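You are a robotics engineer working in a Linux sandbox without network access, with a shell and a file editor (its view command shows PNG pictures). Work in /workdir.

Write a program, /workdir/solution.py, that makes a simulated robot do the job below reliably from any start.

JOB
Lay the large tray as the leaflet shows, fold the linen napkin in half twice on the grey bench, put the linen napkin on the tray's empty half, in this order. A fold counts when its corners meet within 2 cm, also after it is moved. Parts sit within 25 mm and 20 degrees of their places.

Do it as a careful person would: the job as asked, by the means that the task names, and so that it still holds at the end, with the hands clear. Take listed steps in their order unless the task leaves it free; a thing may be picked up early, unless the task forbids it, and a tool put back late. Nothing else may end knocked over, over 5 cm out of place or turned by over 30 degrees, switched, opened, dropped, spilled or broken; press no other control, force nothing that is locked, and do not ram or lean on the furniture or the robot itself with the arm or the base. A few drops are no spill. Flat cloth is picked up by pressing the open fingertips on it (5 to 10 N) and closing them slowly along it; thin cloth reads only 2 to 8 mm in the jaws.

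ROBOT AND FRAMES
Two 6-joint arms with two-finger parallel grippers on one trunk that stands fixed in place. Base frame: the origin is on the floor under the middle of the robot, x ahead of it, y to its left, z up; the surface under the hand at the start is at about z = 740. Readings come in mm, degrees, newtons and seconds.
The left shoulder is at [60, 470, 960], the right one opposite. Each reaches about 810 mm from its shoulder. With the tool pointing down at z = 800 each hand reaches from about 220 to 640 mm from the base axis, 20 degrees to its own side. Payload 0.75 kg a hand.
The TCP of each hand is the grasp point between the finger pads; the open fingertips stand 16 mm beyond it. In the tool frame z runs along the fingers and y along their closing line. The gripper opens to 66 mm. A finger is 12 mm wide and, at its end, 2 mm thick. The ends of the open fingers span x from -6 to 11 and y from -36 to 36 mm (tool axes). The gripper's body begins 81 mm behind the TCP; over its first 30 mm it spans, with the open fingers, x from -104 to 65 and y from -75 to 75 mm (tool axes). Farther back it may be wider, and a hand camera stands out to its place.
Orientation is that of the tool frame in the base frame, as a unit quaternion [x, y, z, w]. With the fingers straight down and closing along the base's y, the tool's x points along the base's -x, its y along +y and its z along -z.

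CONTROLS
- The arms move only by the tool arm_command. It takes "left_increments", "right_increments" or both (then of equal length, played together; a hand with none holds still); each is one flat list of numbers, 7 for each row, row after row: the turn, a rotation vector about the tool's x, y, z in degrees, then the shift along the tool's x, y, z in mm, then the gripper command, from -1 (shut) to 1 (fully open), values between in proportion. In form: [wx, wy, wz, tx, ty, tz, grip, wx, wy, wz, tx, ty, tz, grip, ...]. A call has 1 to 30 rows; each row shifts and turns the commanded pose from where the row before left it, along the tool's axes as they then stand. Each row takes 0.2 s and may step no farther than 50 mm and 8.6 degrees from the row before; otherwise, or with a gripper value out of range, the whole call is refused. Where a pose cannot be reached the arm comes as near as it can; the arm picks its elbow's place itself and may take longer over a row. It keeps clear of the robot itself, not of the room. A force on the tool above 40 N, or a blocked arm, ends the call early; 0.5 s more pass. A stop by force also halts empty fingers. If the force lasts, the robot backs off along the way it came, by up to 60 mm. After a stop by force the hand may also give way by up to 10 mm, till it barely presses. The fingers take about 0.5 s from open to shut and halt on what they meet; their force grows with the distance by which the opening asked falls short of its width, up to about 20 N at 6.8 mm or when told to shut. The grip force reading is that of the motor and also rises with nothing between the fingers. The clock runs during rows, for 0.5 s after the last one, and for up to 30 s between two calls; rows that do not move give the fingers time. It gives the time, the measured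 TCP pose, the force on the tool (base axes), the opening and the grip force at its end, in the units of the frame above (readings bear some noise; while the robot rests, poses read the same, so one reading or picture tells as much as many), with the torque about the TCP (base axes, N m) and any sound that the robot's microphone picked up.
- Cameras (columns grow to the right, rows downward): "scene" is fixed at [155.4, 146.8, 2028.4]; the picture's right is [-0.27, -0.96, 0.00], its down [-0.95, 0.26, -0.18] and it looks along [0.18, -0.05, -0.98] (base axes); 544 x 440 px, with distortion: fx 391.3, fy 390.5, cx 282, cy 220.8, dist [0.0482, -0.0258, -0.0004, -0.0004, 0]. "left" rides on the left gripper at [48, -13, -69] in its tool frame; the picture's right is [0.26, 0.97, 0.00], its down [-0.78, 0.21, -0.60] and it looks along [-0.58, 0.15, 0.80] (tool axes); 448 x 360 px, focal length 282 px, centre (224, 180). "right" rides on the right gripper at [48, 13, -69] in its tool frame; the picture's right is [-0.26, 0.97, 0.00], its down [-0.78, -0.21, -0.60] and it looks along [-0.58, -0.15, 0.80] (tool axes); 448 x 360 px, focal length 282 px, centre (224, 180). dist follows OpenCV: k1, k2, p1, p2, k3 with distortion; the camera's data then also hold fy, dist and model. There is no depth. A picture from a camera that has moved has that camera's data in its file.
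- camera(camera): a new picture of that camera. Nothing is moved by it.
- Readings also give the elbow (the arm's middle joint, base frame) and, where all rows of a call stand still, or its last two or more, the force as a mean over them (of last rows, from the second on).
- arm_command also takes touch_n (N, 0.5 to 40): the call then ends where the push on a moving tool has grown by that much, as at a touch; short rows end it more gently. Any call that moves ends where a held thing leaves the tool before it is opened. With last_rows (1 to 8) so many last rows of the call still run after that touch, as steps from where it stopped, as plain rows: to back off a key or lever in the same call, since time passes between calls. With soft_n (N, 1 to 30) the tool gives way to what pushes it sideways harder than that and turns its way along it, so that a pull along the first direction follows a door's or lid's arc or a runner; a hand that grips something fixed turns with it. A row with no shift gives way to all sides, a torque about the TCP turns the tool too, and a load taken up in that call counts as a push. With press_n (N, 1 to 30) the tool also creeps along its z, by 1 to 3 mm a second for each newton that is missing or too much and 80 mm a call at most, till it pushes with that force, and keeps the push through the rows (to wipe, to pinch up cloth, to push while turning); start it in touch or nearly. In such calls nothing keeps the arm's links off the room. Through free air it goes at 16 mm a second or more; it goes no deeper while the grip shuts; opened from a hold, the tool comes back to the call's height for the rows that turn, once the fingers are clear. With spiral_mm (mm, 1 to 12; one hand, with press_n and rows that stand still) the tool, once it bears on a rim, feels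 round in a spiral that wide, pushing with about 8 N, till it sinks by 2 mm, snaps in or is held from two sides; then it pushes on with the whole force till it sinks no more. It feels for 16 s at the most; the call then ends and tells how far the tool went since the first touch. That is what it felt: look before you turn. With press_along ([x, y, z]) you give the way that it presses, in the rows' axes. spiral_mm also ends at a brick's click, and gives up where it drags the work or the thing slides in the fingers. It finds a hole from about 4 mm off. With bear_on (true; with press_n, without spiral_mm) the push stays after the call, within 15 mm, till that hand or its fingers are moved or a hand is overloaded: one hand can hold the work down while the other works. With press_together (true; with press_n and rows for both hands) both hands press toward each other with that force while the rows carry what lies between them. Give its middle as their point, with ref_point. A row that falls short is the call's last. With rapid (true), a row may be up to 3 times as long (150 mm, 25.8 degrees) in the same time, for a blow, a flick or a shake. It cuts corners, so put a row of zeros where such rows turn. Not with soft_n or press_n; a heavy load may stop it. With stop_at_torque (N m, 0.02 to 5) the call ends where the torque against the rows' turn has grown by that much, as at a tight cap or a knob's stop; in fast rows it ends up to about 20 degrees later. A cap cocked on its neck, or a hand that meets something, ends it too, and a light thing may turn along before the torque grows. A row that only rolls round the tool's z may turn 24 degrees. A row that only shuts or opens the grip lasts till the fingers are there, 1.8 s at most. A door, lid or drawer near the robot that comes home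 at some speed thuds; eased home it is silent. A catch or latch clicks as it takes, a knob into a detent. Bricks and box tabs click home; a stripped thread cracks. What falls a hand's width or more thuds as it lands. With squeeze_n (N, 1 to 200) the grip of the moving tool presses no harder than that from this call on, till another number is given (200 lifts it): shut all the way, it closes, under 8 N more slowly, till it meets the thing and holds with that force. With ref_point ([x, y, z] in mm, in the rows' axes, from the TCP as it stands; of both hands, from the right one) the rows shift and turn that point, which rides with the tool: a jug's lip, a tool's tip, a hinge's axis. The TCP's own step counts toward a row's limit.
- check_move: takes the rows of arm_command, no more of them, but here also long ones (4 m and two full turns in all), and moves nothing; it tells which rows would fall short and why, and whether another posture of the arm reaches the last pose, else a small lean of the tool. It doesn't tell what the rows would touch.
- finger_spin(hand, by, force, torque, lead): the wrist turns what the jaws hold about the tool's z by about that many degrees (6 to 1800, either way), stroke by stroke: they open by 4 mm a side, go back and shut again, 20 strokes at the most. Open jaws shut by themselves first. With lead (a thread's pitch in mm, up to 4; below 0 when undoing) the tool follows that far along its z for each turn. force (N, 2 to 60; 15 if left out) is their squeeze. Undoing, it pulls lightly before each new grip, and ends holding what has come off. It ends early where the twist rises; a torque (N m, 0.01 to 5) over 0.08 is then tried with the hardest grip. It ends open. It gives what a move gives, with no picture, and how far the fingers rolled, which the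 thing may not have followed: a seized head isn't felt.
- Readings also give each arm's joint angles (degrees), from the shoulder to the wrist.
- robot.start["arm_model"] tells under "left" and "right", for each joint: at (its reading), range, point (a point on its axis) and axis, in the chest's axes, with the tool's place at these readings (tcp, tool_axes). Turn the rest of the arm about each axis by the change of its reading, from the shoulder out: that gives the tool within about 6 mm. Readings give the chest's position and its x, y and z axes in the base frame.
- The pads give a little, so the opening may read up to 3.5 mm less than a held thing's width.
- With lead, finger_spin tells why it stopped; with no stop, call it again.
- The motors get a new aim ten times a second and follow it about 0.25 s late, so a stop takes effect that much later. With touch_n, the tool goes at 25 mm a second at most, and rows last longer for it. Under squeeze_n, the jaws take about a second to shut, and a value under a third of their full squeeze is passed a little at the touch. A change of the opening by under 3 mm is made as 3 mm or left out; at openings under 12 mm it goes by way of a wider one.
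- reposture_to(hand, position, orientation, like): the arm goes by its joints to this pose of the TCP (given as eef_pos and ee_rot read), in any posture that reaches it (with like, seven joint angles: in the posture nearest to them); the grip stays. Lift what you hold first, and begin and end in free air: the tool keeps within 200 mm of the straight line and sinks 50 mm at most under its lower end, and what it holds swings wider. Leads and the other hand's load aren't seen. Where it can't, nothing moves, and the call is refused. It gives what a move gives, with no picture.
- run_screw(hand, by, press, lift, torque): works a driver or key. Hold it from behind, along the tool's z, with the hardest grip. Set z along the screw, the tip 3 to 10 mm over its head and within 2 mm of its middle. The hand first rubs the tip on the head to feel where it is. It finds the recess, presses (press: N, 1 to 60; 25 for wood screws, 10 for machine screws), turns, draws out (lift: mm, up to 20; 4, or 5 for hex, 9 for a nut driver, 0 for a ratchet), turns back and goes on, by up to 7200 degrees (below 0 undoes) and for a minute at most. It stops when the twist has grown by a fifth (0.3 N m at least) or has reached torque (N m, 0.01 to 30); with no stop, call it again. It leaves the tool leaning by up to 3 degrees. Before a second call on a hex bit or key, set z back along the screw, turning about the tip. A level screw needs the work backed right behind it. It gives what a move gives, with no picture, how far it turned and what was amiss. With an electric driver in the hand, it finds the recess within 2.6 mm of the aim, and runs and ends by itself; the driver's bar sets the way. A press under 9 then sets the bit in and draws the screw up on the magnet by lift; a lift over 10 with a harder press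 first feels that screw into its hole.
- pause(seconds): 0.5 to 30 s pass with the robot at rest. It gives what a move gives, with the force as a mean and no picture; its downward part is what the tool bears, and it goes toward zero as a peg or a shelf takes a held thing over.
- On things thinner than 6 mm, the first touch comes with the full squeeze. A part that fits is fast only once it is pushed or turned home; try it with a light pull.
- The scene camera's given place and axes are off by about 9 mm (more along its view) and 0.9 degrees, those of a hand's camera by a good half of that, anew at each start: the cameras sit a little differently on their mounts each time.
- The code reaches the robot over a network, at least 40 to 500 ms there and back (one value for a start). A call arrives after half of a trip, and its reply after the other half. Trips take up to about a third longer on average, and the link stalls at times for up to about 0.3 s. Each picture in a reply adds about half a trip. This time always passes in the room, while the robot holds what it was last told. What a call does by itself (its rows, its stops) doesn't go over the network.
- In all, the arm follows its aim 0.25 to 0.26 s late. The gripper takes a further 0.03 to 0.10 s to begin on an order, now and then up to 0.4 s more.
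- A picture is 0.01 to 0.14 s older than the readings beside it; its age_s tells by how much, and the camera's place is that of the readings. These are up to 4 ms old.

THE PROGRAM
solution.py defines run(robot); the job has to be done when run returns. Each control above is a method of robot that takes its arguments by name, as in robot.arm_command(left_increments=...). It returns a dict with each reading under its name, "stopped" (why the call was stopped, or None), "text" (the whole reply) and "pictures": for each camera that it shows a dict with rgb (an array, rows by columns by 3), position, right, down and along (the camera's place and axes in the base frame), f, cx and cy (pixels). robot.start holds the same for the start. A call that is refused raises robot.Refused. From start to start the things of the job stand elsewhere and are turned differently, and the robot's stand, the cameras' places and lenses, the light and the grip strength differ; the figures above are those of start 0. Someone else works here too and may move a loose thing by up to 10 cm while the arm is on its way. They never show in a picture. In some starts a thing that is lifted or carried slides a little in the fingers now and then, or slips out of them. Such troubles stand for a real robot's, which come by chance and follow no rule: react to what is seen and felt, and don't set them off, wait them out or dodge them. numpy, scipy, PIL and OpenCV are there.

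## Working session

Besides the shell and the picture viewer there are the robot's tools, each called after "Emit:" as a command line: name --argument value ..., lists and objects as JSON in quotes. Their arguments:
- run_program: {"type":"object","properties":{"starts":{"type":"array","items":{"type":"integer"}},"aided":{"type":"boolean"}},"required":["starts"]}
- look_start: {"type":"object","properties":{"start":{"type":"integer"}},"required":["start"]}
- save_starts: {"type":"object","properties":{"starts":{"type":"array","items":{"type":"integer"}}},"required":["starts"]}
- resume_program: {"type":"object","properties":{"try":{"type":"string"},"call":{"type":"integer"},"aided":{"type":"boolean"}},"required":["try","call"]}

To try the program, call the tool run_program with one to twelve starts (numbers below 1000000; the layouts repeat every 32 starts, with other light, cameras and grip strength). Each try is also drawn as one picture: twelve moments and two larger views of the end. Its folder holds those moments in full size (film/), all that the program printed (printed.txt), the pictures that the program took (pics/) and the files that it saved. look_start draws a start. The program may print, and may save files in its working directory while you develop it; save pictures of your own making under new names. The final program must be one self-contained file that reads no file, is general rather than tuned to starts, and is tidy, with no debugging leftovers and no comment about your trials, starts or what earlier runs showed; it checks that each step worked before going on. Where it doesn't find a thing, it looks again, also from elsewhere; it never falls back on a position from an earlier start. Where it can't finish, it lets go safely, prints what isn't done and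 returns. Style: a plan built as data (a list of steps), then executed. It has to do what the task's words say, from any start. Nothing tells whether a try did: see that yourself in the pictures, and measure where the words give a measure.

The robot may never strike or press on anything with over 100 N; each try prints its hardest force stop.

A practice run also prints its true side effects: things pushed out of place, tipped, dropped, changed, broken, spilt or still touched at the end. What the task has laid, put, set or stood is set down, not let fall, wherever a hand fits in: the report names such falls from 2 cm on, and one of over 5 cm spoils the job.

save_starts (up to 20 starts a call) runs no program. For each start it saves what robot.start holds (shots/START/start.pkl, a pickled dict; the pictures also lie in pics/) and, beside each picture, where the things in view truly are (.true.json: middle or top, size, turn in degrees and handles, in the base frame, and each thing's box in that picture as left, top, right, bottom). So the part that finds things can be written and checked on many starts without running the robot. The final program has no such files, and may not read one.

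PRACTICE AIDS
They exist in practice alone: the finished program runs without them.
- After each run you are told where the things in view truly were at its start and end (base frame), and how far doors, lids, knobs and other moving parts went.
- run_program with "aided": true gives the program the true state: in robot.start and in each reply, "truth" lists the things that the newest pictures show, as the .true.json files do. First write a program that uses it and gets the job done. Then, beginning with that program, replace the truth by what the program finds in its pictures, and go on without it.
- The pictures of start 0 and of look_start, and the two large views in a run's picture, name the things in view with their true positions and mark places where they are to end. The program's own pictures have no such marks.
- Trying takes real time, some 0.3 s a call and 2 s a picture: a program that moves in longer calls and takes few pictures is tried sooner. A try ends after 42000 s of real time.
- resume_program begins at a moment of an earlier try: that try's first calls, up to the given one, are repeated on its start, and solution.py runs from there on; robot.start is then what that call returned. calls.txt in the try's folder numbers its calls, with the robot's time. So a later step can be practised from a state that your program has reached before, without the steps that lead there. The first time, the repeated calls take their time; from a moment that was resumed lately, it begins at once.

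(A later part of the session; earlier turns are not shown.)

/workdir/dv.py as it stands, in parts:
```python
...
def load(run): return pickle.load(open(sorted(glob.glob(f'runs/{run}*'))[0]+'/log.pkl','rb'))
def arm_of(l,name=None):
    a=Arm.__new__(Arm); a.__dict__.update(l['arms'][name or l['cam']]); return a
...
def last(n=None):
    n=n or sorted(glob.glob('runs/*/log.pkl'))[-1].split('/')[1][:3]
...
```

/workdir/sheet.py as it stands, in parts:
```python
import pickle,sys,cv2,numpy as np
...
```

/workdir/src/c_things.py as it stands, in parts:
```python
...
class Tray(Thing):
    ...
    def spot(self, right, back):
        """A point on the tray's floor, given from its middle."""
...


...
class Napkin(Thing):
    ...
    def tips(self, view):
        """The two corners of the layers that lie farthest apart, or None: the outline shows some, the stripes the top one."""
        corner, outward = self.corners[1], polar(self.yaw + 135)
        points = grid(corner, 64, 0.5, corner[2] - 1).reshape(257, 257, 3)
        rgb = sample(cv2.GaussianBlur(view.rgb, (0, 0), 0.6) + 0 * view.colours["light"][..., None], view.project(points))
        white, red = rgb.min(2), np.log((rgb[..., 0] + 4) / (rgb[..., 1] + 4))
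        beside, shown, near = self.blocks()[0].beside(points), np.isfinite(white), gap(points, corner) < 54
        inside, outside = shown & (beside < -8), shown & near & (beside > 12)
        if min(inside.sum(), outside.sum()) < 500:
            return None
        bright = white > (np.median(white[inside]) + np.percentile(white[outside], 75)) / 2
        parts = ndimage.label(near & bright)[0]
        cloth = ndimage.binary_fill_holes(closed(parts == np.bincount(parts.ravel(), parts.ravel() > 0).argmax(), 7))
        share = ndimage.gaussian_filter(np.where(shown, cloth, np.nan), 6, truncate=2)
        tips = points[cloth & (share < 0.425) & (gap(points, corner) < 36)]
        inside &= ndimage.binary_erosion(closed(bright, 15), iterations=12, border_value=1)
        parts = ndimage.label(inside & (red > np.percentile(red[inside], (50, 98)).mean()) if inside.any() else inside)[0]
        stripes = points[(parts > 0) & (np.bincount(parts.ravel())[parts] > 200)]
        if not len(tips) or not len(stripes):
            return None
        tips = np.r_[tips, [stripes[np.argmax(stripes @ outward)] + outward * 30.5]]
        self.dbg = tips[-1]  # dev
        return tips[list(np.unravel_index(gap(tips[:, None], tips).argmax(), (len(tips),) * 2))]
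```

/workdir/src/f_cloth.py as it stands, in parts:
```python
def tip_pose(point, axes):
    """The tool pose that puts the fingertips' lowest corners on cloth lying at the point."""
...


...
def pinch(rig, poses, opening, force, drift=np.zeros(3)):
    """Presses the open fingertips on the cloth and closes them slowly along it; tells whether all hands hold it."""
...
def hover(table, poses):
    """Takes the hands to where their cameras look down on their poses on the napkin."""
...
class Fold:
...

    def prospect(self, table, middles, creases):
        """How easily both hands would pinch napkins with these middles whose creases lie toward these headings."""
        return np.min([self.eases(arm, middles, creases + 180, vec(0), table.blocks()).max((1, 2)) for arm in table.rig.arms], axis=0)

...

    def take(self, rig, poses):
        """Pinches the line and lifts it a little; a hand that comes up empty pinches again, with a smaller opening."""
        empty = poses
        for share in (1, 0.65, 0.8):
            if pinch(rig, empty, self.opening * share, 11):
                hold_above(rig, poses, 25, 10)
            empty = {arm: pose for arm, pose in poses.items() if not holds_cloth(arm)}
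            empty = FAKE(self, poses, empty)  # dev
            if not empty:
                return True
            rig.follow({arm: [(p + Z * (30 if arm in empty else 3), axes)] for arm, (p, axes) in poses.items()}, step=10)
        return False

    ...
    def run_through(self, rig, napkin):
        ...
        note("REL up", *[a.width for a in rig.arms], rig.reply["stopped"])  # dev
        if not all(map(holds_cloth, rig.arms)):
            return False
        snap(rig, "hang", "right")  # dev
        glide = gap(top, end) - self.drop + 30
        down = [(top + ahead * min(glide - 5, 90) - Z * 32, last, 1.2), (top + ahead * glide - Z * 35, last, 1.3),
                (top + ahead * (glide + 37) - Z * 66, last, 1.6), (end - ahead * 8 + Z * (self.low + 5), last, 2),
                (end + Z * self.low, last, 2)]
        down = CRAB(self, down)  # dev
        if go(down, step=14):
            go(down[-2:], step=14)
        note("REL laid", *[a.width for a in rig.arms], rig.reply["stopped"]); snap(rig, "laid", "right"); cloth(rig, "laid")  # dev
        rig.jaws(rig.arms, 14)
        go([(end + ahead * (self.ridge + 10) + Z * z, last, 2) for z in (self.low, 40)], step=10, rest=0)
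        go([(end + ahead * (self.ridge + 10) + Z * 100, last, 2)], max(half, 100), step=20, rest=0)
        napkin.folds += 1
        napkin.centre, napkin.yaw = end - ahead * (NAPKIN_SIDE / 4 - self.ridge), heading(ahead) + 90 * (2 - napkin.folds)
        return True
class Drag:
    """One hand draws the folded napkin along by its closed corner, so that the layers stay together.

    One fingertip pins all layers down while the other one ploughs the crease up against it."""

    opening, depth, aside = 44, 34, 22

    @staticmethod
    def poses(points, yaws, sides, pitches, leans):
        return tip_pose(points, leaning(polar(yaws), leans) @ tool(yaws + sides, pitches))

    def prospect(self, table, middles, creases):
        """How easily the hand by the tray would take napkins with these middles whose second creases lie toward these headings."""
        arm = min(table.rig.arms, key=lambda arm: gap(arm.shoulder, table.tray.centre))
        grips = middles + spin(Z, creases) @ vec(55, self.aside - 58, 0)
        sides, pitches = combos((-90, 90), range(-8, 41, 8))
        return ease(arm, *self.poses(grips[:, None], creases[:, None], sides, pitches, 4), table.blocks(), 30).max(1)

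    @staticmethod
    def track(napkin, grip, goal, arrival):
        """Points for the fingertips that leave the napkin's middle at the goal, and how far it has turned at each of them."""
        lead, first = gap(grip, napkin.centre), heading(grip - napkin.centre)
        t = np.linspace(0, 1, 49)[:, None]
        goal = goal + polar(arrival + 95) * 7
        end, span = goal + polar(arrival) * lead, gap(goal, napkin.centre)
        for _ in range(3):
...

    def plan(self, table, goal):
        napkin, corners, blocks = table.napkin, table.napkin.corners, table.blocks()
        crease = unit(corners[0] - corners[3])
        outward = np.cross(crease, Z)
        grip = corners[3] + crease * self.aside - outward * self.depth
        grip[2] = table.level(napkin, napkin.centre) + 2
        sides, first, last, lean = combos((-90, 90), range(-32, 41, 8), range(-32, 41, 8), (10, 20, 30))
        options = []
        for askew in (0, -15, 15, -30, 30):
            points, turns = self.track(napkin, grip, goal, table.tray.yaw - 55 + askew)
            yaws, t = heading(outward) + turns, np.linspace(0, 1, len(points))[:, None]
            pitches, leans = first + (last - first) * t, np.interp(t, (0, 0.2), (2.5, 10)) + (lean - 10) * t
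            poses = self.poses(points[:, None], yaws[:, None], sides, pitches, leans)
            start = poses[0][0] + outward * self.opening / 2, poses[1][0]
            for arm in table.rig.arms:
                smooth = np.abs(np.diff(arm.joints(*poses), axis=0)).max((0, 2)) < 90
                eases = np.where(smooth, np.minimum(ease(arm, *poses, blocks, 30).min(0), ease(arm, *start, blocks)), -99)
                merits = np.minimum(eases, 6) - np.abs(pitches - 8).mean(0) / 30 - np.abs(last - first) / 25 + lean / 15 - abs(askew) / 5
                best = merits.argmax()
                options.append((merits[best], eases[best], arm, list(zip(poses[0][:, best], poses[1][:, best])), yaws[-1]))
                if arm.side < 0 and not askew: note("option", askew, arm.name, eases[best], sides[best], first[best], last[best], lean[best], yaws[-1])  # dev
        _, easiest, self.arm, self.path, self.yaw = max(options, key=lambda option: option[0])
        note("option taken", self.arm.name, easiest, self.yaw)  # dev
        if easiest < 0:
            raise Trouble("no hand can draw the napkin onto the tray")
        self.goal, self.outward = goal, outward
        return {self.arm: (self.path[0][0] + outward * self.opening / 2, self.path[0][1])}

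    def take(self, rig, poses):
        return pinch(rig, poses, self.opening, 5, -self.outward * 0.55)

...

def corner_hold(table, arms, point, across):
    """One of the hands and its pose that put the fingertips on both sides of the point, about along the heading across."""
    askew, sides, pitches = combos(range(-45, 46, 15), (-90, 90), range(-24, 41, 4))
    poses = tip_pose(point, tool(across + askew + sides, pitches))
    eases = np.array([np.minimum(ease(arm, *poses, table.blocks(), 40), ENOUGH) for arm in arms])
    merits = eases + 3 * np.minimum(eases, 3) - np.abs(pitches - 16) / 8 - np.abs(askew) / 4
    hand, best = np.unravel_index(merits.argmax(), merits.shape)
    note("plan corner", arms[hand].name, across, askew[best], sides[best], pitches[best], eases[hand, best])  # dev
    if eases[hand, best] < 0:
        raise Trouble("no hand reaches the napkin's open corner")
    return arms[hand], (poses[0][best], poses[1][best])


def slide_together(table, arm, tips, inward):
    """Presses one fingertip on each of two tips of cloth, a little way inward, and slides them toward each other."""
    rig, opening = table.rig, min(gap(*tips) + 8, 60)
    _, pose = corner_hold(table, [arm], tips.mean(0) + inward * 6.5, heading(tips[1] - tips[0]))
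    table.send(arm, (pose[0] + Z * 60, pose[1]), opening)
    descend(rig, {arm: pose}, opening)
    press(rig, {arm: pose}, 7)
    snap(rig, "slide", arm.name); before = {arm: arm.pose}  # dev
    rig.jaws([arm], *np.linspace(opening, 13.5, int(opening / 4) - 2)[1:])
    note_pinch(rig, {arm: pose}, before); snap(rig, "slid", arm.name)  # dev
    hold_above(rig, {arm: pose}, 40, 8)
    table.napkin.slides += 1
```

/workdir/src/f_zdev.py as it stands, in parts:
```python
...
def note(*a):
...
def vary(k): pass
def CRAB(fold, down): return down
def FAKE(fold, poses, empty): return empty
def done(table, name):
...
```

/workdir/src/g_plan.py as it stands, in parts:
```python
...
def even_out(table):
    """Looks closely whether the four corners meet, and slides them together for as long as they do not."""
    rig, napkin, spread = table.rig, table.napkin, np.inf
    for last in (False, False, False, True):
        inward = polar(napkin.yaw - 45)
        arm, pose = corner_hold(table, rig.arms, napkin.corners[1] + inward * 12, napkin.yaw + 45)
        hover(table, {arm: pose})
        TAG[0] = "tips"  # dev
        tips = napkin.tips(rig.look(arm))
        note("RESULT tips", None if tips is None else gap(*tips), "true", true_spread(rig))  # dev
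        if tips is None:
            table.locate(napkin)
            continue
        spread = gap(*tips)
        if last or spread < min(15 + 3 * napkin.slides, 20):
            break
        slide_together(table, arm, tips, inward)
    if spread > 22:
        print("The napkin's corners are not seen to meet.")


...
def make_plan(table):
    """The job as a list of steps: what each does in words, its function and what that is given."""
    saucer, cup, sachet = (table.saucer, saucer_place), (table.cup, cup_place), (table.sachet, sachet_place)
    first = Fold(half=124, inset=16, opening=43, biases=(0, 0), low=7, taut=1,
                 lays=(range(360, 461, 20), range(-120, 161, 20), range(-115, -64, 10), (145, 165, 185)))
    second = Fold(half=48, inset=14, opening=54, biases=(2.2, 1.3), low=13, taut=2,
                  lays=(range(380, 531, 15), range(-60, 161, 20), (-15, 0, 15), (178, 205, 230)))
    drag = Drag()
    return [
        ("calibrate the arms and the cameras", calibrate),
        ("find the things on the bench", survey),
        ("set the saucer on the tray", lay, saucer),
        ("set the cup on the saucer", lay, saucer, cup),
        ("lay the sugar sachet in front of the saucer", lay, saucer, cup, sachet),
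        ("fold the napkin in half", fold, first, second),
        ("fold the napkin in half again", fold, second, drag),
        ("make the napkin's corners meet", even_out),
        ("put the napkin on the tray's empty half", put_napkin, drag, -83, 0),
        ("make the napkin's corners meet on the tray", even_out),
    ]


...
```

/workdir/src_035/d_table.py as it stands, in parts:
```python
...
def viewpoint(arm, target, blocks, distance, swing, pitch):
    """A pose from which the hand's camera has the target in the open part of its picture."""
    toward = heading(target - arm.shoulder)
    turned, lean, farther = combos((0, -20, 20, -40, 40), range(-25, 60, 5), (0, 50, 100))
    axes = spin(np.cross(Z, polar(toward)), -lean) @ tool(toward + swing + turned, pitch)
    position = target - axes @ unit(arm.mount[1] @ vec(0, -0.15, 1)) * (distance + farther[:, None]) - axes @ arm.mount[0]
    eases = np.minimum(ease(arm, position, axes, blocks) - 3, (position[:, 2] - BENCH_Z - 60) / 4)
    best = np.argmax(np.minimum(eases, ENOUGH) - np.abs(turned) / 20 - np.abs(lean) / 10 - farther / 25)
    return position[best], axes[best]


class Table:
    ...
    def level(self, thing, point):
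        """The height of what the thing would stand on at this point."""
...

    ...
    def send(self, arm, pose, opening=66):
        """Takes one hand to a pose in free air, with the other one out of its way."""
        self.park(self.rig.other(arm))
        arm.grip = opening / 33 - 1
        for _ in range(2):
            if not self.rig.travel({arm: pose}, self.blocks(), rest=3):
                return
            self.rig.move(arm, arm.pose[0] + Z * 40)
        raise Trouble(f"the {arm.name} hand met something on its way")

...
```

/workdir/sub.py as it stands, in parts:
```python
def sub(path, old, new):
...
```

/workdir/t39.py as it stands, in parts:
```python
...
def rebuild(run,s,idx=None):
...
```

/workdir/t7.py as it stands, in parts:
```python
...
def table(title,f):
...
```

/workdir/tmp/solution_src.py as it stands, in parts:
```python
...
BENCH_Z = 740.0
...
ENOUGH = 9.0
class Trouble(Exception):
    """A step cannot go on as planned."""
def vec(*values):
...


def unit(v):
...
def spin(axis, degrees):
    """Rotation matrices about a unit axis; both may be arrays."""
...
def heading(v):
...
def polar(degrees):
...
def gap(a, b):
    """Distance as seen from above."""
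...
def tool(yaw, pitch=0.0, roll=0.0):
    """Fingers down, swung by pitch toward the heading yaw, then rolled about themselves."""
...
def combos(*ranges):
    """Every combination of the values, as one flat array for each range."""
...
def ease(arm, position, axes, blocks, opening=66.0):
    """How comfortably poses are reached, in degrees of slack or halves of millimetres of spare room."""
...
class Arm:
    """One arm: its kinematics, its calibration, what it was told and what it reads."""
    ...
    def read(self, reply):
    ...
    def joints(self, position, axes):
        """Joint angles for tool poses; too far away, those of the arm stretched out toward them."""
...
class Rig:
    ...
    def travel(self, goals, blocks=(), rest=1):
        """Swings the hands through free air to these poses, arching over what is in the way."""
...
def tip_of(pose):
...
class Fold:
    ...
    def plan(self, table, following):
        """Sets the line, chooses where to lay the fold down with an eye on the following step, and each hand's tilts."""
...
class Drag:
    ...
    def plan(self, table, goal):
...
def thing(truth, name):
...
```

```bash
cd /workdir && cat > t40.py <<'EOF'
# fold 2: where the fingertips really were (by the readings) at each call from the pinch to the release
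from dv import *
import re
for s in sys.argv[2:]:
    r=f'runs/{sys.argv[1]}_start{s}'; C=pickle.load(open(r+'/calls.pkl','rb')); N=open(r+'/notes.txt').read().split('\n')
    print(s,[x for x in N if x.startswith('plan fold')][-1])
    both=[i for i,c in enumerate(C) if len(c['moved'])==2 and all(a['grip']<-0.9 for a in c['arms'].values())]
    for i in [k for k in both if k>both[-1]-6]:
        c=C[i]; out=[]
        for n in ('left','right'):
            a=Arm.__new__(Arm); a.__dict__.update(c['arms'][n]); out+=[tip_of(a.pose).round(),a.angles.round(),a.force.round()]
        print('  ',c['reply']['time_s'],*out,[k for k in c['reply'] if 'reach' in k])
EOF
python3 t40.py 036 96 103 106 98
```

```text
96 plan fold [402.6  72.8 740. ] 95.17 to [470. -40. 740.] 105.0 [36. 30. 20.] [36. 30.  0.] ease 9.0 run 230.0 half 40.18
   496.9 [400. 111. 742.] [  36.   37.  107.   71.   27. -111.] [-4.  3. 18.] [410.  34. 743.] [ 46.  54.  71.  45.  39. -83.] [ 1.  2. 19.] []
   500.1 [395. 112. 761.] [  36.   34.  108.   66.   28. -105.] [ 8. -7. -7.] [404.  32. 755.] [ 47.  52.  72.  42.  41. -80.] [ 7. 10. -6.] []
   506.3 [240. -59. 865.] [ 59.  30.  94.  58.  38. -46.] [-5.  6.  2.] [ 260. -139.  867.] [ 36.  22. 109.  48.  70. -88.] [ 6. 10. -5.] []
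   512.3 [455.  -1. 750.] [ 39.  57.  64.  50.  48. -59.] [-12.   7.   4.] [479. -79. 754.] [  31.   53.   69.   43.   56. -102.] [-12.  -4.   2.] []
103 plan fold [418.3 -70.9 740. ] 74.28 to [470. -40. 740.] 105.0 [36. 30. 20.] [36. 30.  0.] ease 9.0 run 230.0 half 42.49
   402.9 [427. -35. 742.] [ 44.  60.  58.  40.  50. -86.] [ 1.  0. 16.] [ 404. -111.  742.] [  36.   36.  109.   83.   20. -107.] [-0.  1. 17.] []
   405.4 [422. -33. 759.] [ 45.  58.  59.  39.  52. -85.] [ 12. -13.  -6.] [ 401. -113.  761.] [ 36.  33. 110.  74.  21. -99.] [ 5.  5. -6.] []
   410.2 [240. -59. 862.] [ 60.  31.  93.  56.  38. -48.] [  7. -10.  -3.] [ 259. -139.  863.] [ 35.  22. 108.  52.  68. -84.] [-7. -5.  1.] []
   415.9 [459.  -3. 756.] [ 39.  57.  63.  48.  49. -61.] [-12.   9.   4.] [477. -80. 752.] [ 29.  53.  70.  48.  54. -99.] [-9. -6.  4.] []
106 plan fold [394.5  69.3 740. ] 93.68 to [470. -60. 740.] 90.0 [36. 30.  0.] [36. 30. 20.] ease 9.0 run 230.0 half 42.22
   416.2 [391. 112. 743.] [  37.   36.  109.   71.   27. -109.] [ 2. -1. 18.] [401.  29. 743.] [ 47.  52.  76.  47.  35. -84.] [ 0. -0. 18.] []
   419.0 [387. 115. 762.] [  37.   33.  109.   64.   28. -102.] [ 6. -6. -7.] [395.  28. 760.] [ 48.  49.  77.  44.  37. -80.] [ 8. 10. -6.] []
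   423.9 [240. -15. 864.] [ 54.  30.  94.  55.  52. -57.] [-6.  5.  2.] [ 241. -102.  866.] [ 42.  18. 116.  57.  56. -79.] [ 6.  8. -4.] []
   429.6 [467. -18. 751.] [ 43.  57.  61.  38.  42. -69.] [-10.   8.   3.] [ 470. -105.  751.] [ 28.  55.  69.  45.  64. -82.] [-12.  -5.   4.] []
98 plan fold [398.8  73.6 740. ] 94.61 to [470.   0. 740.] 90.0 [36. 30. 10.] [36. 30. 10.] ease 9.0 run 230.0 half 44.44
   431.0 [397. 117. 742.] [  34.   37.  108.   74.   29. -116.] [ 1. -0. 19.] [402.  31. 743.] [ 47.  52.  74.  47.  36. -80.] [-2. -1. 18.] []
   433.3 [391. 118. 762.] [  35.   33.  109.   68.   30. -110.] [ 6. -6. -7.] [397.  28. 757.] [ 47.  50.  75.  45.  38. -78.] [ 7. 10. -6.] []
   438.1 [242.  46. 862.] [ 47.  24. 106.  60.  55. -72.] [-6.  6.  1.] [241. -45. 865.] [ 48.  23. 106.  58.  53. -69.] [ 7.  9. -4.] []
   443.6 [468.  44. 751.] [ 34.  55.  66.  47.  54. -81.] [-11.   6.   3.] [469. -45. 755.] [ 34.  54.  67.  46.  52. -78.] [-12.  -6.   3.] []
```

```bash
cd /workdir && cat > t41.py <<'EOF'
# fold 2: own corners at 'laid' (still held) and after the sweep, in the left fingertip's frame
from dv import *
import re
def own(l):
    t=thing(l['truth'],'linen napkin'); return None if not t else A(t['own_corners'])[:,:2]
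def nums(s): return [float(x) for x in re.findall(r'-?\d+\.?\d*',s)]
for run in sys.argv[1:]:
  for r in last(run):
    s=r.split('start')[1]; L=pickle.load(open(r+'/log.pkl','rb')); N=open(r+'/notes.txt').read().split('\n')
    laid=[i for i,l in enumerate(L) if l['tag']=='laid']
    if len(laid)<2: continue
    i=laid[1]; plan=nums([l for l in N if l.startswith('plan fold')][-1]); eang=plan[7]; B=np.c_[-polar(eang-90)[:2],polar(eang)[:2]]
    j=next(k for k in range(i+1,len(L)) if own(L[k]) is not None); tip=tip_of(arm_of(L[i],'left').pose)[:2]
    a,b=own(L[i]),own(L[j])
    if a is None: continue
    print(run,s,eang,'lean',plan[10],plan[13],'half',plan[-1],'held',((a-tip)@B).mean(0).round(),round(pdist(a).max()),'after',((b-tip)@B).mean(0).round(),round(pdist(b).max()))
EOF
python3 t41.py 031 032 035 036; python3 vw.py 036 96,103,106,98 4 0.9 hang laid/r | tail -1
```

```text
031 40 90.0 lean 30.0 30.0 half 9.0 held [106.  10.] 11 after [106.  10.] 12
031 41 90.0 lean 30.0 20.0 half 9.0 held [114.  10.] 23 after [113.  10.] 23
031 42 105.0 lean 30.0 30.0 half 9.0 held [105.   4.] 14 after [105.   5.] 14
031 43 90.0 lean 30.0 30.0 half 9.0 held [95. 10.] 57 after [95. 11.] 56
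031 45 90.0 lean 20.0 30.0 half 9.0 held [88. 13.] 73 after [87. 13.] 74
031 46 105.0 lean 30.0 30.0 half 9.0 held [103.  10.] 9 after [103.  10.] 10
031 65 90.0 lean 30.0 30.0 half 9.0 held [102.  11.] 27 after [101.  11.] 28
031 67 75.0 lean 30.0 20.0 half 9.0 held [104.  11.] 15 after [104.  10.] 15
031 70 90.0 lean 20.0 30.0 half 9.0 held [105.  14.] 16 after [107.  14.] 17
031 71 90.0 lean 30.0 30.0 half 9.0 held [101.  13.] 31 after [101.  13.] 31
032 0 105.0 lean 20.0 0.0 half 230.0 held [105.   9.] 5 after [105.   4.] 7
032 2 90.0 lean 10.0 10.0 half 230.0 held [97. 17.] 20 after [94. 19.] 15
032 3 75.0 lean 0.0 0.0 half 230.0 held [104.   4.] 22 after [103.   3.] 23
032 4 90.0 lean 10.0 10.0 half 230.0 held [106.   9.] 12 after [105.   9.] 12
032 5 75.0 lean 0.0 20.0 half 230.0 held [103.  16.] 11 after [103.  15.] 9
032 15 90.0 lean 10.0 10.0 half 230.0 held [102.   8.] 8 after [101.   8.] 7
035 0 90.0 lean 0.0 20.0 half 44.78 held [107. -41.] 141 after [106. -40.] 142
035 1 90.0 lean 10.0 10.0 half 47.51 held [97. 12.] 21 after [ 90. -10.] 22
035 2 90.0 lean 10.0 10.0 half 44.51 held [98.  7.] 25 after [97.  6.] 26
035 3 90.0 lean 20.0 -10.0 half 46.46 held [95.  5.] 24 after [98. -1.] 22
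035 5 75.0 lean 0.0 20.0 half 45.79 held [100.  19.] 17 after [101.  20.] 14
035 6 90.0 lean 0.0 20.0 half 44.84 held [105. -17.] 17 after [104. -17.] 17
035 7 105.0 lean -30.0 20.0 half 46.34 held [97.  8.] 17 after [95.  8.] 20
035 9 90.0 lean 10.0 10.0 half 41.92 held [107.  15.] 10 after [107.  13.] 8
035 11 105.0 lean 20.0 0.0 half 41.09 held [96. -4.] 22 after [ 92. -10.] 24
035 12 90.0 lean 10.0 10.0 half 48.0 held [99. 11.] 21 after [96.  9.] 21
035 15 75.0 lean 10.0 20.0 half 43.42 held [94. 19.] 16 after [95. 18.] 15
035 43 105.0 lean 20.0 0.0 half 43.4 held [101. -18.] 44 after [100. -22.] 47
036 96 105.0 lean 20.0 0.0 half 40.18 held [102.   5.] 8 after [ 91. -15.] 8
036 97 90.0 lean 0.0 20.0 half 44.45 held [100.   9.] 21 after [101.  13.] 21
036 98 90.0 lean 10.0 10.0 half 44.44 held [97. 13.] 13 after [96. 12.] 11
036 100 90.0 lean 0.0 20.0 half 44.92 held [95. 14.] 15 after [94. 13.] 14
036 103 105.0 lean 20.0 0.0 half 42.49 held [96. 12.] 11 after [80. -7.] 12
036 104 105.0 lean 20.0 0.0 half 44.43 held [100.   5.] 25 after [98.  4.] 24
036 105 90.0 lean 10.0 10.0 half 45.8 held [106.  12.] 14 after [107.  14.] 13
036 106 90.0 lean 0.0 20.0 half 42.22 held [103.   7.] 14 after [ 96. -13.] 11
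036 109 90.0 lean 0.0 20.0 half 46.19 held [97. 17.] 15 after [96. 18.] 12
036 110 90.0 lean 0.0 20.0 half 44.83 held [98. 10.] 18 after [97. 13.] 18
036 111 90.0 lean 10.0 10.0 half 43.5 held [94. 11.] 22 after [93. 12.] 18
```

View /workdir/tmp/a.png

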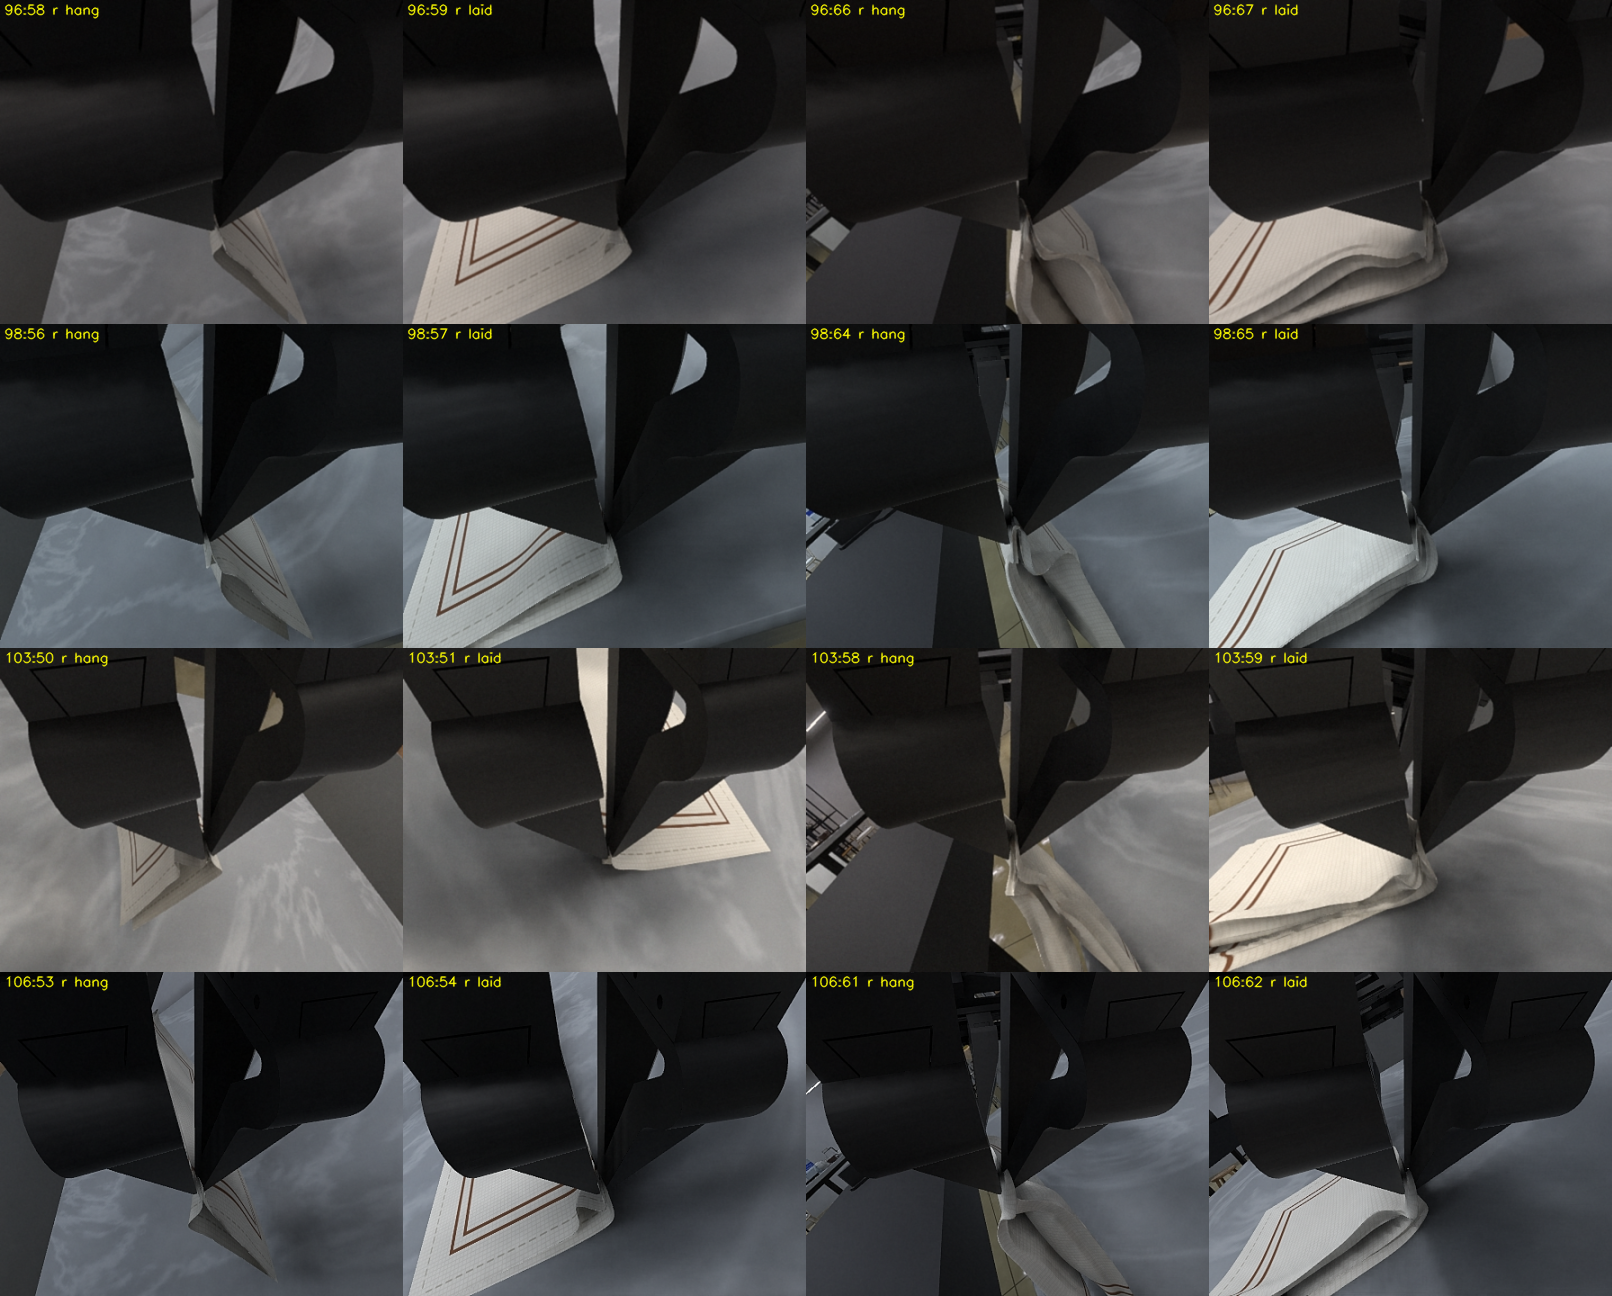

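```bash
cd /workdir && cp -r src src_036
python3 - <<'EOF'
from sub import sub
F='src/f_cloth.py'
sub(F,'''        down = CRAB(self, down)  # dev
''','')
sub('src/f_zdev.py','''def CRAB(fold, down): return down
''','')
s=open(F).read()
a=s.index('    def prospect(self, table, middles, creases):\n        """How easily the hand by the tray'); b=s.index('    @staticmethod\n    def track')
s=s[:a]+'''    @staticmethod
    def hand(table):
        return min(table.rig.arms, key=lambda arm: gap(arm.shoulder, table.tray.centre))

    def prospect(self, table, middles, creases):
        """How easily napkins with these middles and headings would be taken, even if letting go turns them a little."""
        grips, yaws = middles + spin(Z, creases) @ vec(62, self.aside - 54, 0), creases + 10
        sides, pitches = combos((-90, 90), range(-8, 41, 8))
        return ease(self.hand(table), *self.poses(grips[:, None], yaws[:, None], sides, pitches, 3), table.blocks(), 30).max(1) + 4

'''+s[b:]
a=s.index('    def plan(self, table, goal):'); b=s.index('    def take(self, rig, poses):\n        return pinch(rig, poses, self.opening, 5')
s=s[:a]+'''    def plan(self, table, goal):
        """Chooses the track and the hand's tilts along it; to reach far, the hand twists against the crease."""
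        arm, napkin, corners, blocks = self.hand(table), table.napkin, table.napkin.corners, table.blocks()
        crease = unit(corners[0] - corners[3])
        grip = corners[3] + crease * self.aside + np.cross(Z, crease) * self.depth
        grip[2] = table.level(napkin, napkin.centre) + 2
        sides, first, last, lean, twist = combos((-90, 90), range(-32, 41, 8), range(-32, 41, 8), (10, 20, 30), (0, -14, -28))
        outward, options = polar(heading(crease) - 90 + twist), []
        for askew in (0, -20, 20):
            points, turns = self.track(napkin, grip, goal, table.tray.yaw - 50 + askew)
            t = np.linspace(0, 1, len(points))[:, None]
            pitches, leans = first + (last - first) * t, 2.5 + (7.5 + twist) * np.minimum(5 * t, 1) + (lean - 10 - twist) * t
            yaws = heading(outward) + turns[:, None] - twist * t
            poses = self.poses(points[:, None] - crease * twist[:, None] / 3, yaws, sides, pitches, leans)
            start = poses[0][0] + outward * self.opening / 2, poses[1][0]
            smooth = np.abs(np.diff(arm.joints(*poses), axis=0)).max((0, 2)) < 90
            eases = np.where(smooth, np.minimum(ease(arm, *poses, blocks, 30).min(0), ease(arm, *start, blocks)), -99)
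            liking = lean / 15 + twist / 7 - np.abs(pitches - 8).mean(0) / 30 - np.abs(last - first) / 25 - abs(askew) / 5
            merits = np.minimum(eases, 6) + 2 * np.minimum(eases, 2) + liking
            best = merits.argmax()
            options.append((merits[best], eases[best], outward[best], list(zip(poses[0][:, best], poses[1][:, best])), yaws[-1, best]))
            note("option", askew, eases[best], sides[best], first[best], last[best], lean[best], twist[best], yaws[-1, best])  # dev
        _, easiest, self.outward, self.path, self.yaw = max(options, key=lambda option: option[0])
        note("option taken", easiest, self.yaw, heading(self.outward) - heading(crease) + 90)  # dev
        if easiest < -1:
            raise Trouble("no hand can draw the napkin onto the tray")
        self.arm, self.goal = arm, goal
        return {arm: (self.path[0][0] + self.outward * self.opening / 2, self.path[0][1])}

'''+s[b:]
a=s.index('def corner_hold('); b=s.index('def slide_together')
s=s[:a]+'''def corner_hold(table, arms, point, across, pitch=16, offset=np.zeros(3)):
    """A hand and its pose with the fingertips on both sides of the point along the heading across, or that offset from it."""
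    askew, sides, pitches = combos(range(-45, 46, 15), (-90, 90), range(-24, 41, 4))
    positions, axes = tip_pose(point, tool(across + askew + sides, pitches))
    positions = positions + axes @ offset
    eases = np.array([np.minimum(ease(arm, positions, axes, table.blocks(), 40), ENOUGH) for arm in arms])
    merits = eases + 3 * np.minimum(eases, 3) - np.abs(pitches - pitch) / 8 - np.abs(askew) / 4
    hand, best = np.unravel_index(merits.argmax(), merits.shape)
    note("plan corner", arms[hand].name, across, askew[best], sides[best], pitches[best], eases[hand, best])  # dev
    if eases[hand, best] < 0:
        raise Trouble("no hand reaches the napkin's open corner")
    return arms[hand], (positions[best], axes[best])


'''+s[b:]
open(F,'w').write(s)
G='src/g_plan.py'
sub(G,'''    for last in (False, False, False, True):
        inward = polar(napkin.yaw - 45)
        arm, pose = corner_hold(table, rig.arms, napkin.corners[1] + inward * 12, napkin.yaw + 45)
        hover(table, {arm: pose})
''','''    for attempt, height in enumerate((130, 140, 150, 140)):
        corner, across = napkin.corners[1], napkin.yaw + 45
        arm = corner_hold(table, rig.arms, corner, across)[0]
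        table.send(*corner_hold(table, [arm], corner, across, 0, vec(40, 0, -height)))
''')
sub(G,'''        if last or spread <''','''        if attempt == 3 or spread <''')
sub(G,'''        slide_together(table, arm, tips, inward)''','''        slide_together(table, arm, tips)''')
sub(F,'''def slide_together(table, arm, tips, inward):''','''def slide_together(table, arm, tips):''')
sub(F,'''tips.mean(0) + inward * 6.5''','''tips.mean(0) + polar(table.napkin.yaw - 45) * 6.5''')
sub(G,'low=13, taut=2','low=13, taut=0')
sub(G,'put_napkin, drag, -83, 0','put_napkin, drag, -88, 2')
C='src/c_things.py'
sub(C,'''        if min(inside.sum(), outside.sum()) < 500:
''','''        if min(inside.sum(), outside.sum()) < 500 or shown[gap(points, corner) < 34].mean() < 0.97:
''')
sub(C,'''        tips = np.r_[tips, [stripes''','''        tips = np.r_[tips[tips @ outward > np.max(tips @ outward) - 13], [stripes''')
T='src/d_table.py'
sub(T,'''    eases = np.minimum(ease(arm, position, axes, blocks) - 3, (position[:, 2] - BENCH_Z - 60) / 4)
''','''    room = np.minimum(position[:, 2] - BENCH_Z - 60, gap(position, arm.shoulder) - 130)
    eases = np.minimum(ease(arm, position, axes, blocks) - 3, room / 4)
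''')
sub(T,'''            if not self.rig.travel({arm: pose}, self.blocks(), rest=3):
                return
''','''            stopped = self.rig.travel({arm: pose}, self.blocks(), rest=3)
            if not stopped or "out of reach" in stopped:
                return
''')
EOF
cat > t42.py <<'EOF'
from t39 import *
for run,ss in (('036',(96,97,98,100,103,104,105,106,109,110,111)),('035',(3,1,2,7,15))):
  for s in ss:
    L=pickle.load(open(f'runs/{run}_start{s}/log.pkl','rb')); lay=[i for i,l in enumerate(L) if l['tag']=='laid'][1]
    T,L,N=rebuild(run,s,next(i for i in range(lay,len(L)) if L[i]['tag']=='locate napkin')); d=Drag(); NOTES.clear(); t0=time.time()
    try: d.plan(T,T.tray.spot(-88,2))
    except Trouble as e: print(e)
    print(run,s,T.napkin.corners[3].round(),round(T.napkin.yaw),f'{time.time()-t0:.1f}s',' | '.join(NOTES))
EOF
python3 t42.py; python3 t38.py 032 034 035 036; python3 - <<'EOF'
import pickle
C=pickle.load(open('/workdir/runs/036_start99/calls.pkl','rb'))
for c in C[:3]: print({k:v for k,v in c['reply'].items() if 'left' in k})
EOF
```

```text
036 96 [536. -74. 742.] 32 1.6s option 0 8.26 90.0 24.0 -16.0 30.0 -28.0 -18.43 | option -20 7.56 90.0 24.0 -24.0 30.0 -28.0 -30.34 | option 20 7.07 90.0 24.0 8.0 30.0 -28.0 -7.75 | option taken 8.26 -18.43 -28.0
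036 97 [ 482. -114.  742.] 0 1.2s option 0 6.81 -90.0 8.0 8.0 30.0 0.0 -11.13 | option -20 6.81 -90.0 8.0 8.0 30.0 0.0 -24.74 | option 20 6.81 -90.0 8.0 8.0 30.0 0.0 1.9 | option taken 6.81 -11.13 0.0
036 98 [498. -60. 742.] 4 1.3s option 0 6.81 90.0 16.0 -8.0 30.0 0.0 -12.22 | option -20 7.02 -90.0 -16.0 8.0 30.0 0.0 -23.67 | option 20 7.3 90.0 16.0 8.0 30.0 0.0 -1.69 | option taken 6.81 -12.22 0.0
036 100 [ 486. -122.  742.] -5 1.2s option 0 7.44 -90.0 8.0 8.0 30.0 0.0 -5.42 | option -20 7.02 -90.0 8.0 8.0 30.0 0.0 -19.51 | option 20 7.44 -90.0 8.0 8.0 30.0 0.0 8.17 | option taken 7.44 -5.42 0.0
036 103 [542. -75. 742.] 31 1.2s option 0 6.48 90.0 24.0 8.0 30.0 -28.0 -13.57 | option -20 8.27 90.0 24.0 -24.0 30.0 -28.0 -28.04 | option 20 8.27 90.0 24.0 16.0 30.0 -28.0 0.39 | option taken 6.48 -13.57 -28.0
036 104 [504. -92. 742.] 16 1.3s option 0 6.38 90.0 8.0 0.0 30.0 0.0 -15.77 | option -20 7.02 -90.0 -8.0 8.0 30.0 0.0 -29.63 | option 20 7.57 90.0 8.0 8.0 30.0 0.0 -2.51 | option taken 6.38 -15.77 0.0
036 105 [481. -76. 742.] 0 1.4s option 0 7.36 90.0 8.0 0.0 30.0 0.0 -11.07 | option -20 7.02 -90.0 -8.0 8.0 30.0 0.0 -23.08 | option 20 9.73 90.0 8.0 8.0 30.0 0.0 0.14 | option taken 7.36 -11.07 0.0
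036 106 [ 518. -112.  742.] 16 1.5s option 0 8.02 -90.0 -8.0 8.0 30.0 0.0 -19.22 | option -20 6.12 -90.0 -8.0 8.0 30.0 0.0 -31.26 | option 20 5.68 90.0 8.0 0.0 30.0 0.0 -8.36 | option taken 8.02 -19.22 0.0
036 109 [ 483. -128.  742.] -5 1.2s option 0 9.55 -90.0 8.0 8.0 30.0 0.0 -3.81 | option -20 7.02 -90.0 8.0 8.0 30.0 0.0 -17.39 | option 20 9.55 -90.0 8.0 8.0 30.0 0.0 9.24 | option taken 9.55 -3.81 0.0
036 110 [ 486. -115.  742.] 0 1.2s option 0 9.47 90.0 8.0 8.0 30.0 0.0 -15.77 | option -20 5.87 -90.0 8.0 8.0 30.0 0.0 -28.96 | option 20 14.92 90.0 8.0 8.0 30.0 0.0 -3.41 | option taken 9.47 -15.77 0.0
036 111 [489. -54. 742.] 3 1.6s option 0 7.58 90.0 16.0 -8.0 30.0 0.0 -10.95 | option -20 7.02 -90.0 -16.0 8.0 30.0 0.0 -23.27 | option 20 7.55 90.0 16.0 8.0 30.0 0.0 0.6 | option taken 7.58 -10.95 0.0
035 3 [490.  38. 742.] 3 1.3s option 0 7.08 90.0 32.0 24.0 30.0 -28.0 -23.67 | option -20 7.88 90.0 32.0 24.0 30.0 -28.0 -32.83 | option 20 7.88 90.0 32.0 16.0 30.0 -28.0 -16.12 | option taken 7.08 -23.67 -28.0
035 1 [516. -63. 742.] 8 1.6s option 0 6.31 90.0 24.0 24.0 30.0 0.0 -7.46 | option -20 6.31 90.0 24.0 24.0 30.0 0.0 -20.85 | option 20 6.31 90.0 24.0 24.0 30.0 0.0 5.26 | option taken 6.31 -7.46 0.0
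035 2 [486. -78. 742.] 4 1.1s option 0 9.05 90.0 8.0 8.0 30.0 0.0 -15.25 | option -20 9.05 90.0 8.0 8.0 30.0 0.0 -27.45 | option 20 9.05 90.0 8.0 8.0 30.0 0.0 -3.87 | option taken 9.05 -15.25 0.0
035 7 [ 454. -117.  742.] 14 1.3s option 0 15.12 -90.0 8.0 8.0 30.0 0.0 -5.84 | option -20 15.12 -90.0 8.0 8.0 30.0 0.0 -20.84 | option 20 15.12 -90.0 8.0 8.0 30.0 0.0 8.85 | option taken 15.12 -5.84 0.0
035 15 [470.   3. 742.] -16 1.9s option 0 8.9 90.0 24.0 24.0 30.0 0.0 -9.12 | option -20 8.9 90.0 24.0 24.0 30.0 0.0 -23.56 | option 20 8.9 90.0 24.0 24.0 30.0 0.0 4.92 | option taken 8.9 -9.12 0.0

032/0 7,7/-1,-1 T8,8/-1,-1 
032/2 15,15/-1,16 10,10/-1,-1 T11,10/-1,-1 
032/3 23,23/-1,21 21,21/-1,-1 
032/4 12,12/-1,-1 5,5/-1,-1 T5,4/-1,6 
032/5 9,9/-1,12 7,7/-1,-1 T10,10/-1,-1 
032/15 7,7/-1,-1 T6,6/-1,-1 
034/1 26,25/-1,-1 19,13/-1,-1 T19,12/-1,-1 
034/3 26,26/-1,24 T33,33/-1,30 
034/4 14,12/-1,-1 T21,20/-1,-1 
034/9 22,22/-1,-1 T27,27/-1,-1 T22,21/-1,-1 T10,10/-1,-1 
034/11 17,16/-1,-1 8,7/-1,-1 
034/34 17,17/-1,-1 T29,29/-1,-1 T23,23/-1,-1 
035/0 142,142/-1,-1 T179,179/-1,-1 T179,179/-1,-1 T179,179/-1,-1 T179,179/-1,-1 T179,179/-1,-1 
035/1 22,22/-1,-1 9,9/-1,-1 6,6/-1,-1 8,7/-1,-1 15,14/-1,-1 
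035/2 26,26/-1,23 25,24/-1,-1 19,19/-1,-1 16,16/-1,-1 T18,16/-1,18 T14,13/-1,13 T15,15/-1,15 T19,19/-1,22 T16,16/-1,15 
035/3 23,22/-1,27 11,11/-1,-1 9,8/-1,-1 
035/5 14,14/-1,12 T24,24/-1,-1 T16,10/-1,-1 
035/6 T17,17/-1,12 T24,21/-1,17 18,10/-1,10 T19,15/-1,17 T26,17/-1,12 
035/7 20,20/-1,20 10,10/-1,-1 T13,13/-1,-1 
035/9 9,8/-1,-1 T12,12/-1,-1 T11,11/-1,-1 
035/11 T24,24/-1,-1 10,9/-1,-1 12,12/-1,-1 T19,19/-1,-1 
035/12 22,21/-1,-1 20,19/-1,-1 20,11/-1,-1 21,14/-1,-1 23,15/-1,-1 T21,17/-1,21 T22,21/-1,-1 T20,19/-1,16 
035/15 15,15/-1,15 9,9/-1,-1 T13,13/-1,-1 
035/43 47,47/-1,-1 47,47/-1,24 23,23/-1,25 32,27/-1,25 18,18/-1,19 T23,21/-1,19 T16,11/-1,11 T16,11/-1,14 
036/96 8,8/-1,-1 8,8/-1,-1 
036/97 21,21/-1,-1 10,10/-1,-1 18,18/-1,-1 18,18/-1,-1 T18,18/-1,-1 T9,9/-1,-1 
036/98 11,11/-1,-1 T14,13/-1,-1 
036/100 14,14/-1,-1 T20,20/-1,-1 T11,11/-1,-1 
036/103 12,12/-1,-1 
036/104 24,24/-1,-1 T34,33/-1,-1 
036/105 13,13/-1,-1 T13,13/-1,-1 T5,5/-1,-1 
036/106 11,11/-1,-1 T15,15/-1,-1 
036/109 12,12/-1,-1 T15,14/-1,-1 
036/110 18,18/-1,-1 T19,19/-1,-1 T19,19/-1,-1 T19,19/-1,-1 T19,19/-1,-1 
036/111 19,18/-1,-1 T19,19/-1,-1
{'left_eef_pos': [198.4, 469.6, 1060.2], 'left_ee_rot': [-0.002, 1.0, -0.006, 0.004], 'left_contact_force': [6.6, -1.0, 4.4], 'left_mean force': [5.55, -0.79, 4.28], 'left_torque': [0.0, -0.08, 0.02], 'left_width': 66.1, 'left_finger_force': 0.0, 'left_joint angles': [-1.0, -42.9, 0.0, 125.3, 0.7, 97.2, -0.7], 'left_elbow': [-100.8, 467.0, 1219.9], "left joints allow a turn about the tool's z of": [170.0, -170.0]}
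{'left_eef_pos': [122.6, 410.6, 967.3], 'left_ee_rot': [0.233, 0.958, 0.042, 0.162], 'left_contact_force': [0.9, -4.6, 5.8], 'left_torque': [0.15, 0.06, 0.04], 'left_width': 66.1, 'left_finger_force': 0.0, 'left_joint angles': [92.9, -62.8, 0.0, 151.7, -19.2, 92.3, 64.9], 'left_elbow': [72.0, 709.0, 1150.2], 'left hand out of reach, approached as far as the arm can': "row 9 (row 9: the arm would meet the robot's body; short by 9.0 mm and 4.0 degrees)", "left joints allow a turn about the tool's z of": [50.0, 0.0]}
{'left_eef_pos': [123.7, 410.9, 1006.1], 'left_ee_rot': [0.24, 0.956, 0.046, 0.162], 'left_contact_force': [-1.7, 6.5, -6.7], 'left_torque': [-0.21, -0.06, -0.03], 'left_width': 66.1, 'left_finger_force': 0.0, 'left_joint angles': [92.5, -61.8, 0.0, 144.1, -19.5, 98.7, 61.5], 'left_elbow': [70.1, 706.2, 1153.9], "left joints allow a turn about the tool's z of": [230.0, -110.0]}
```

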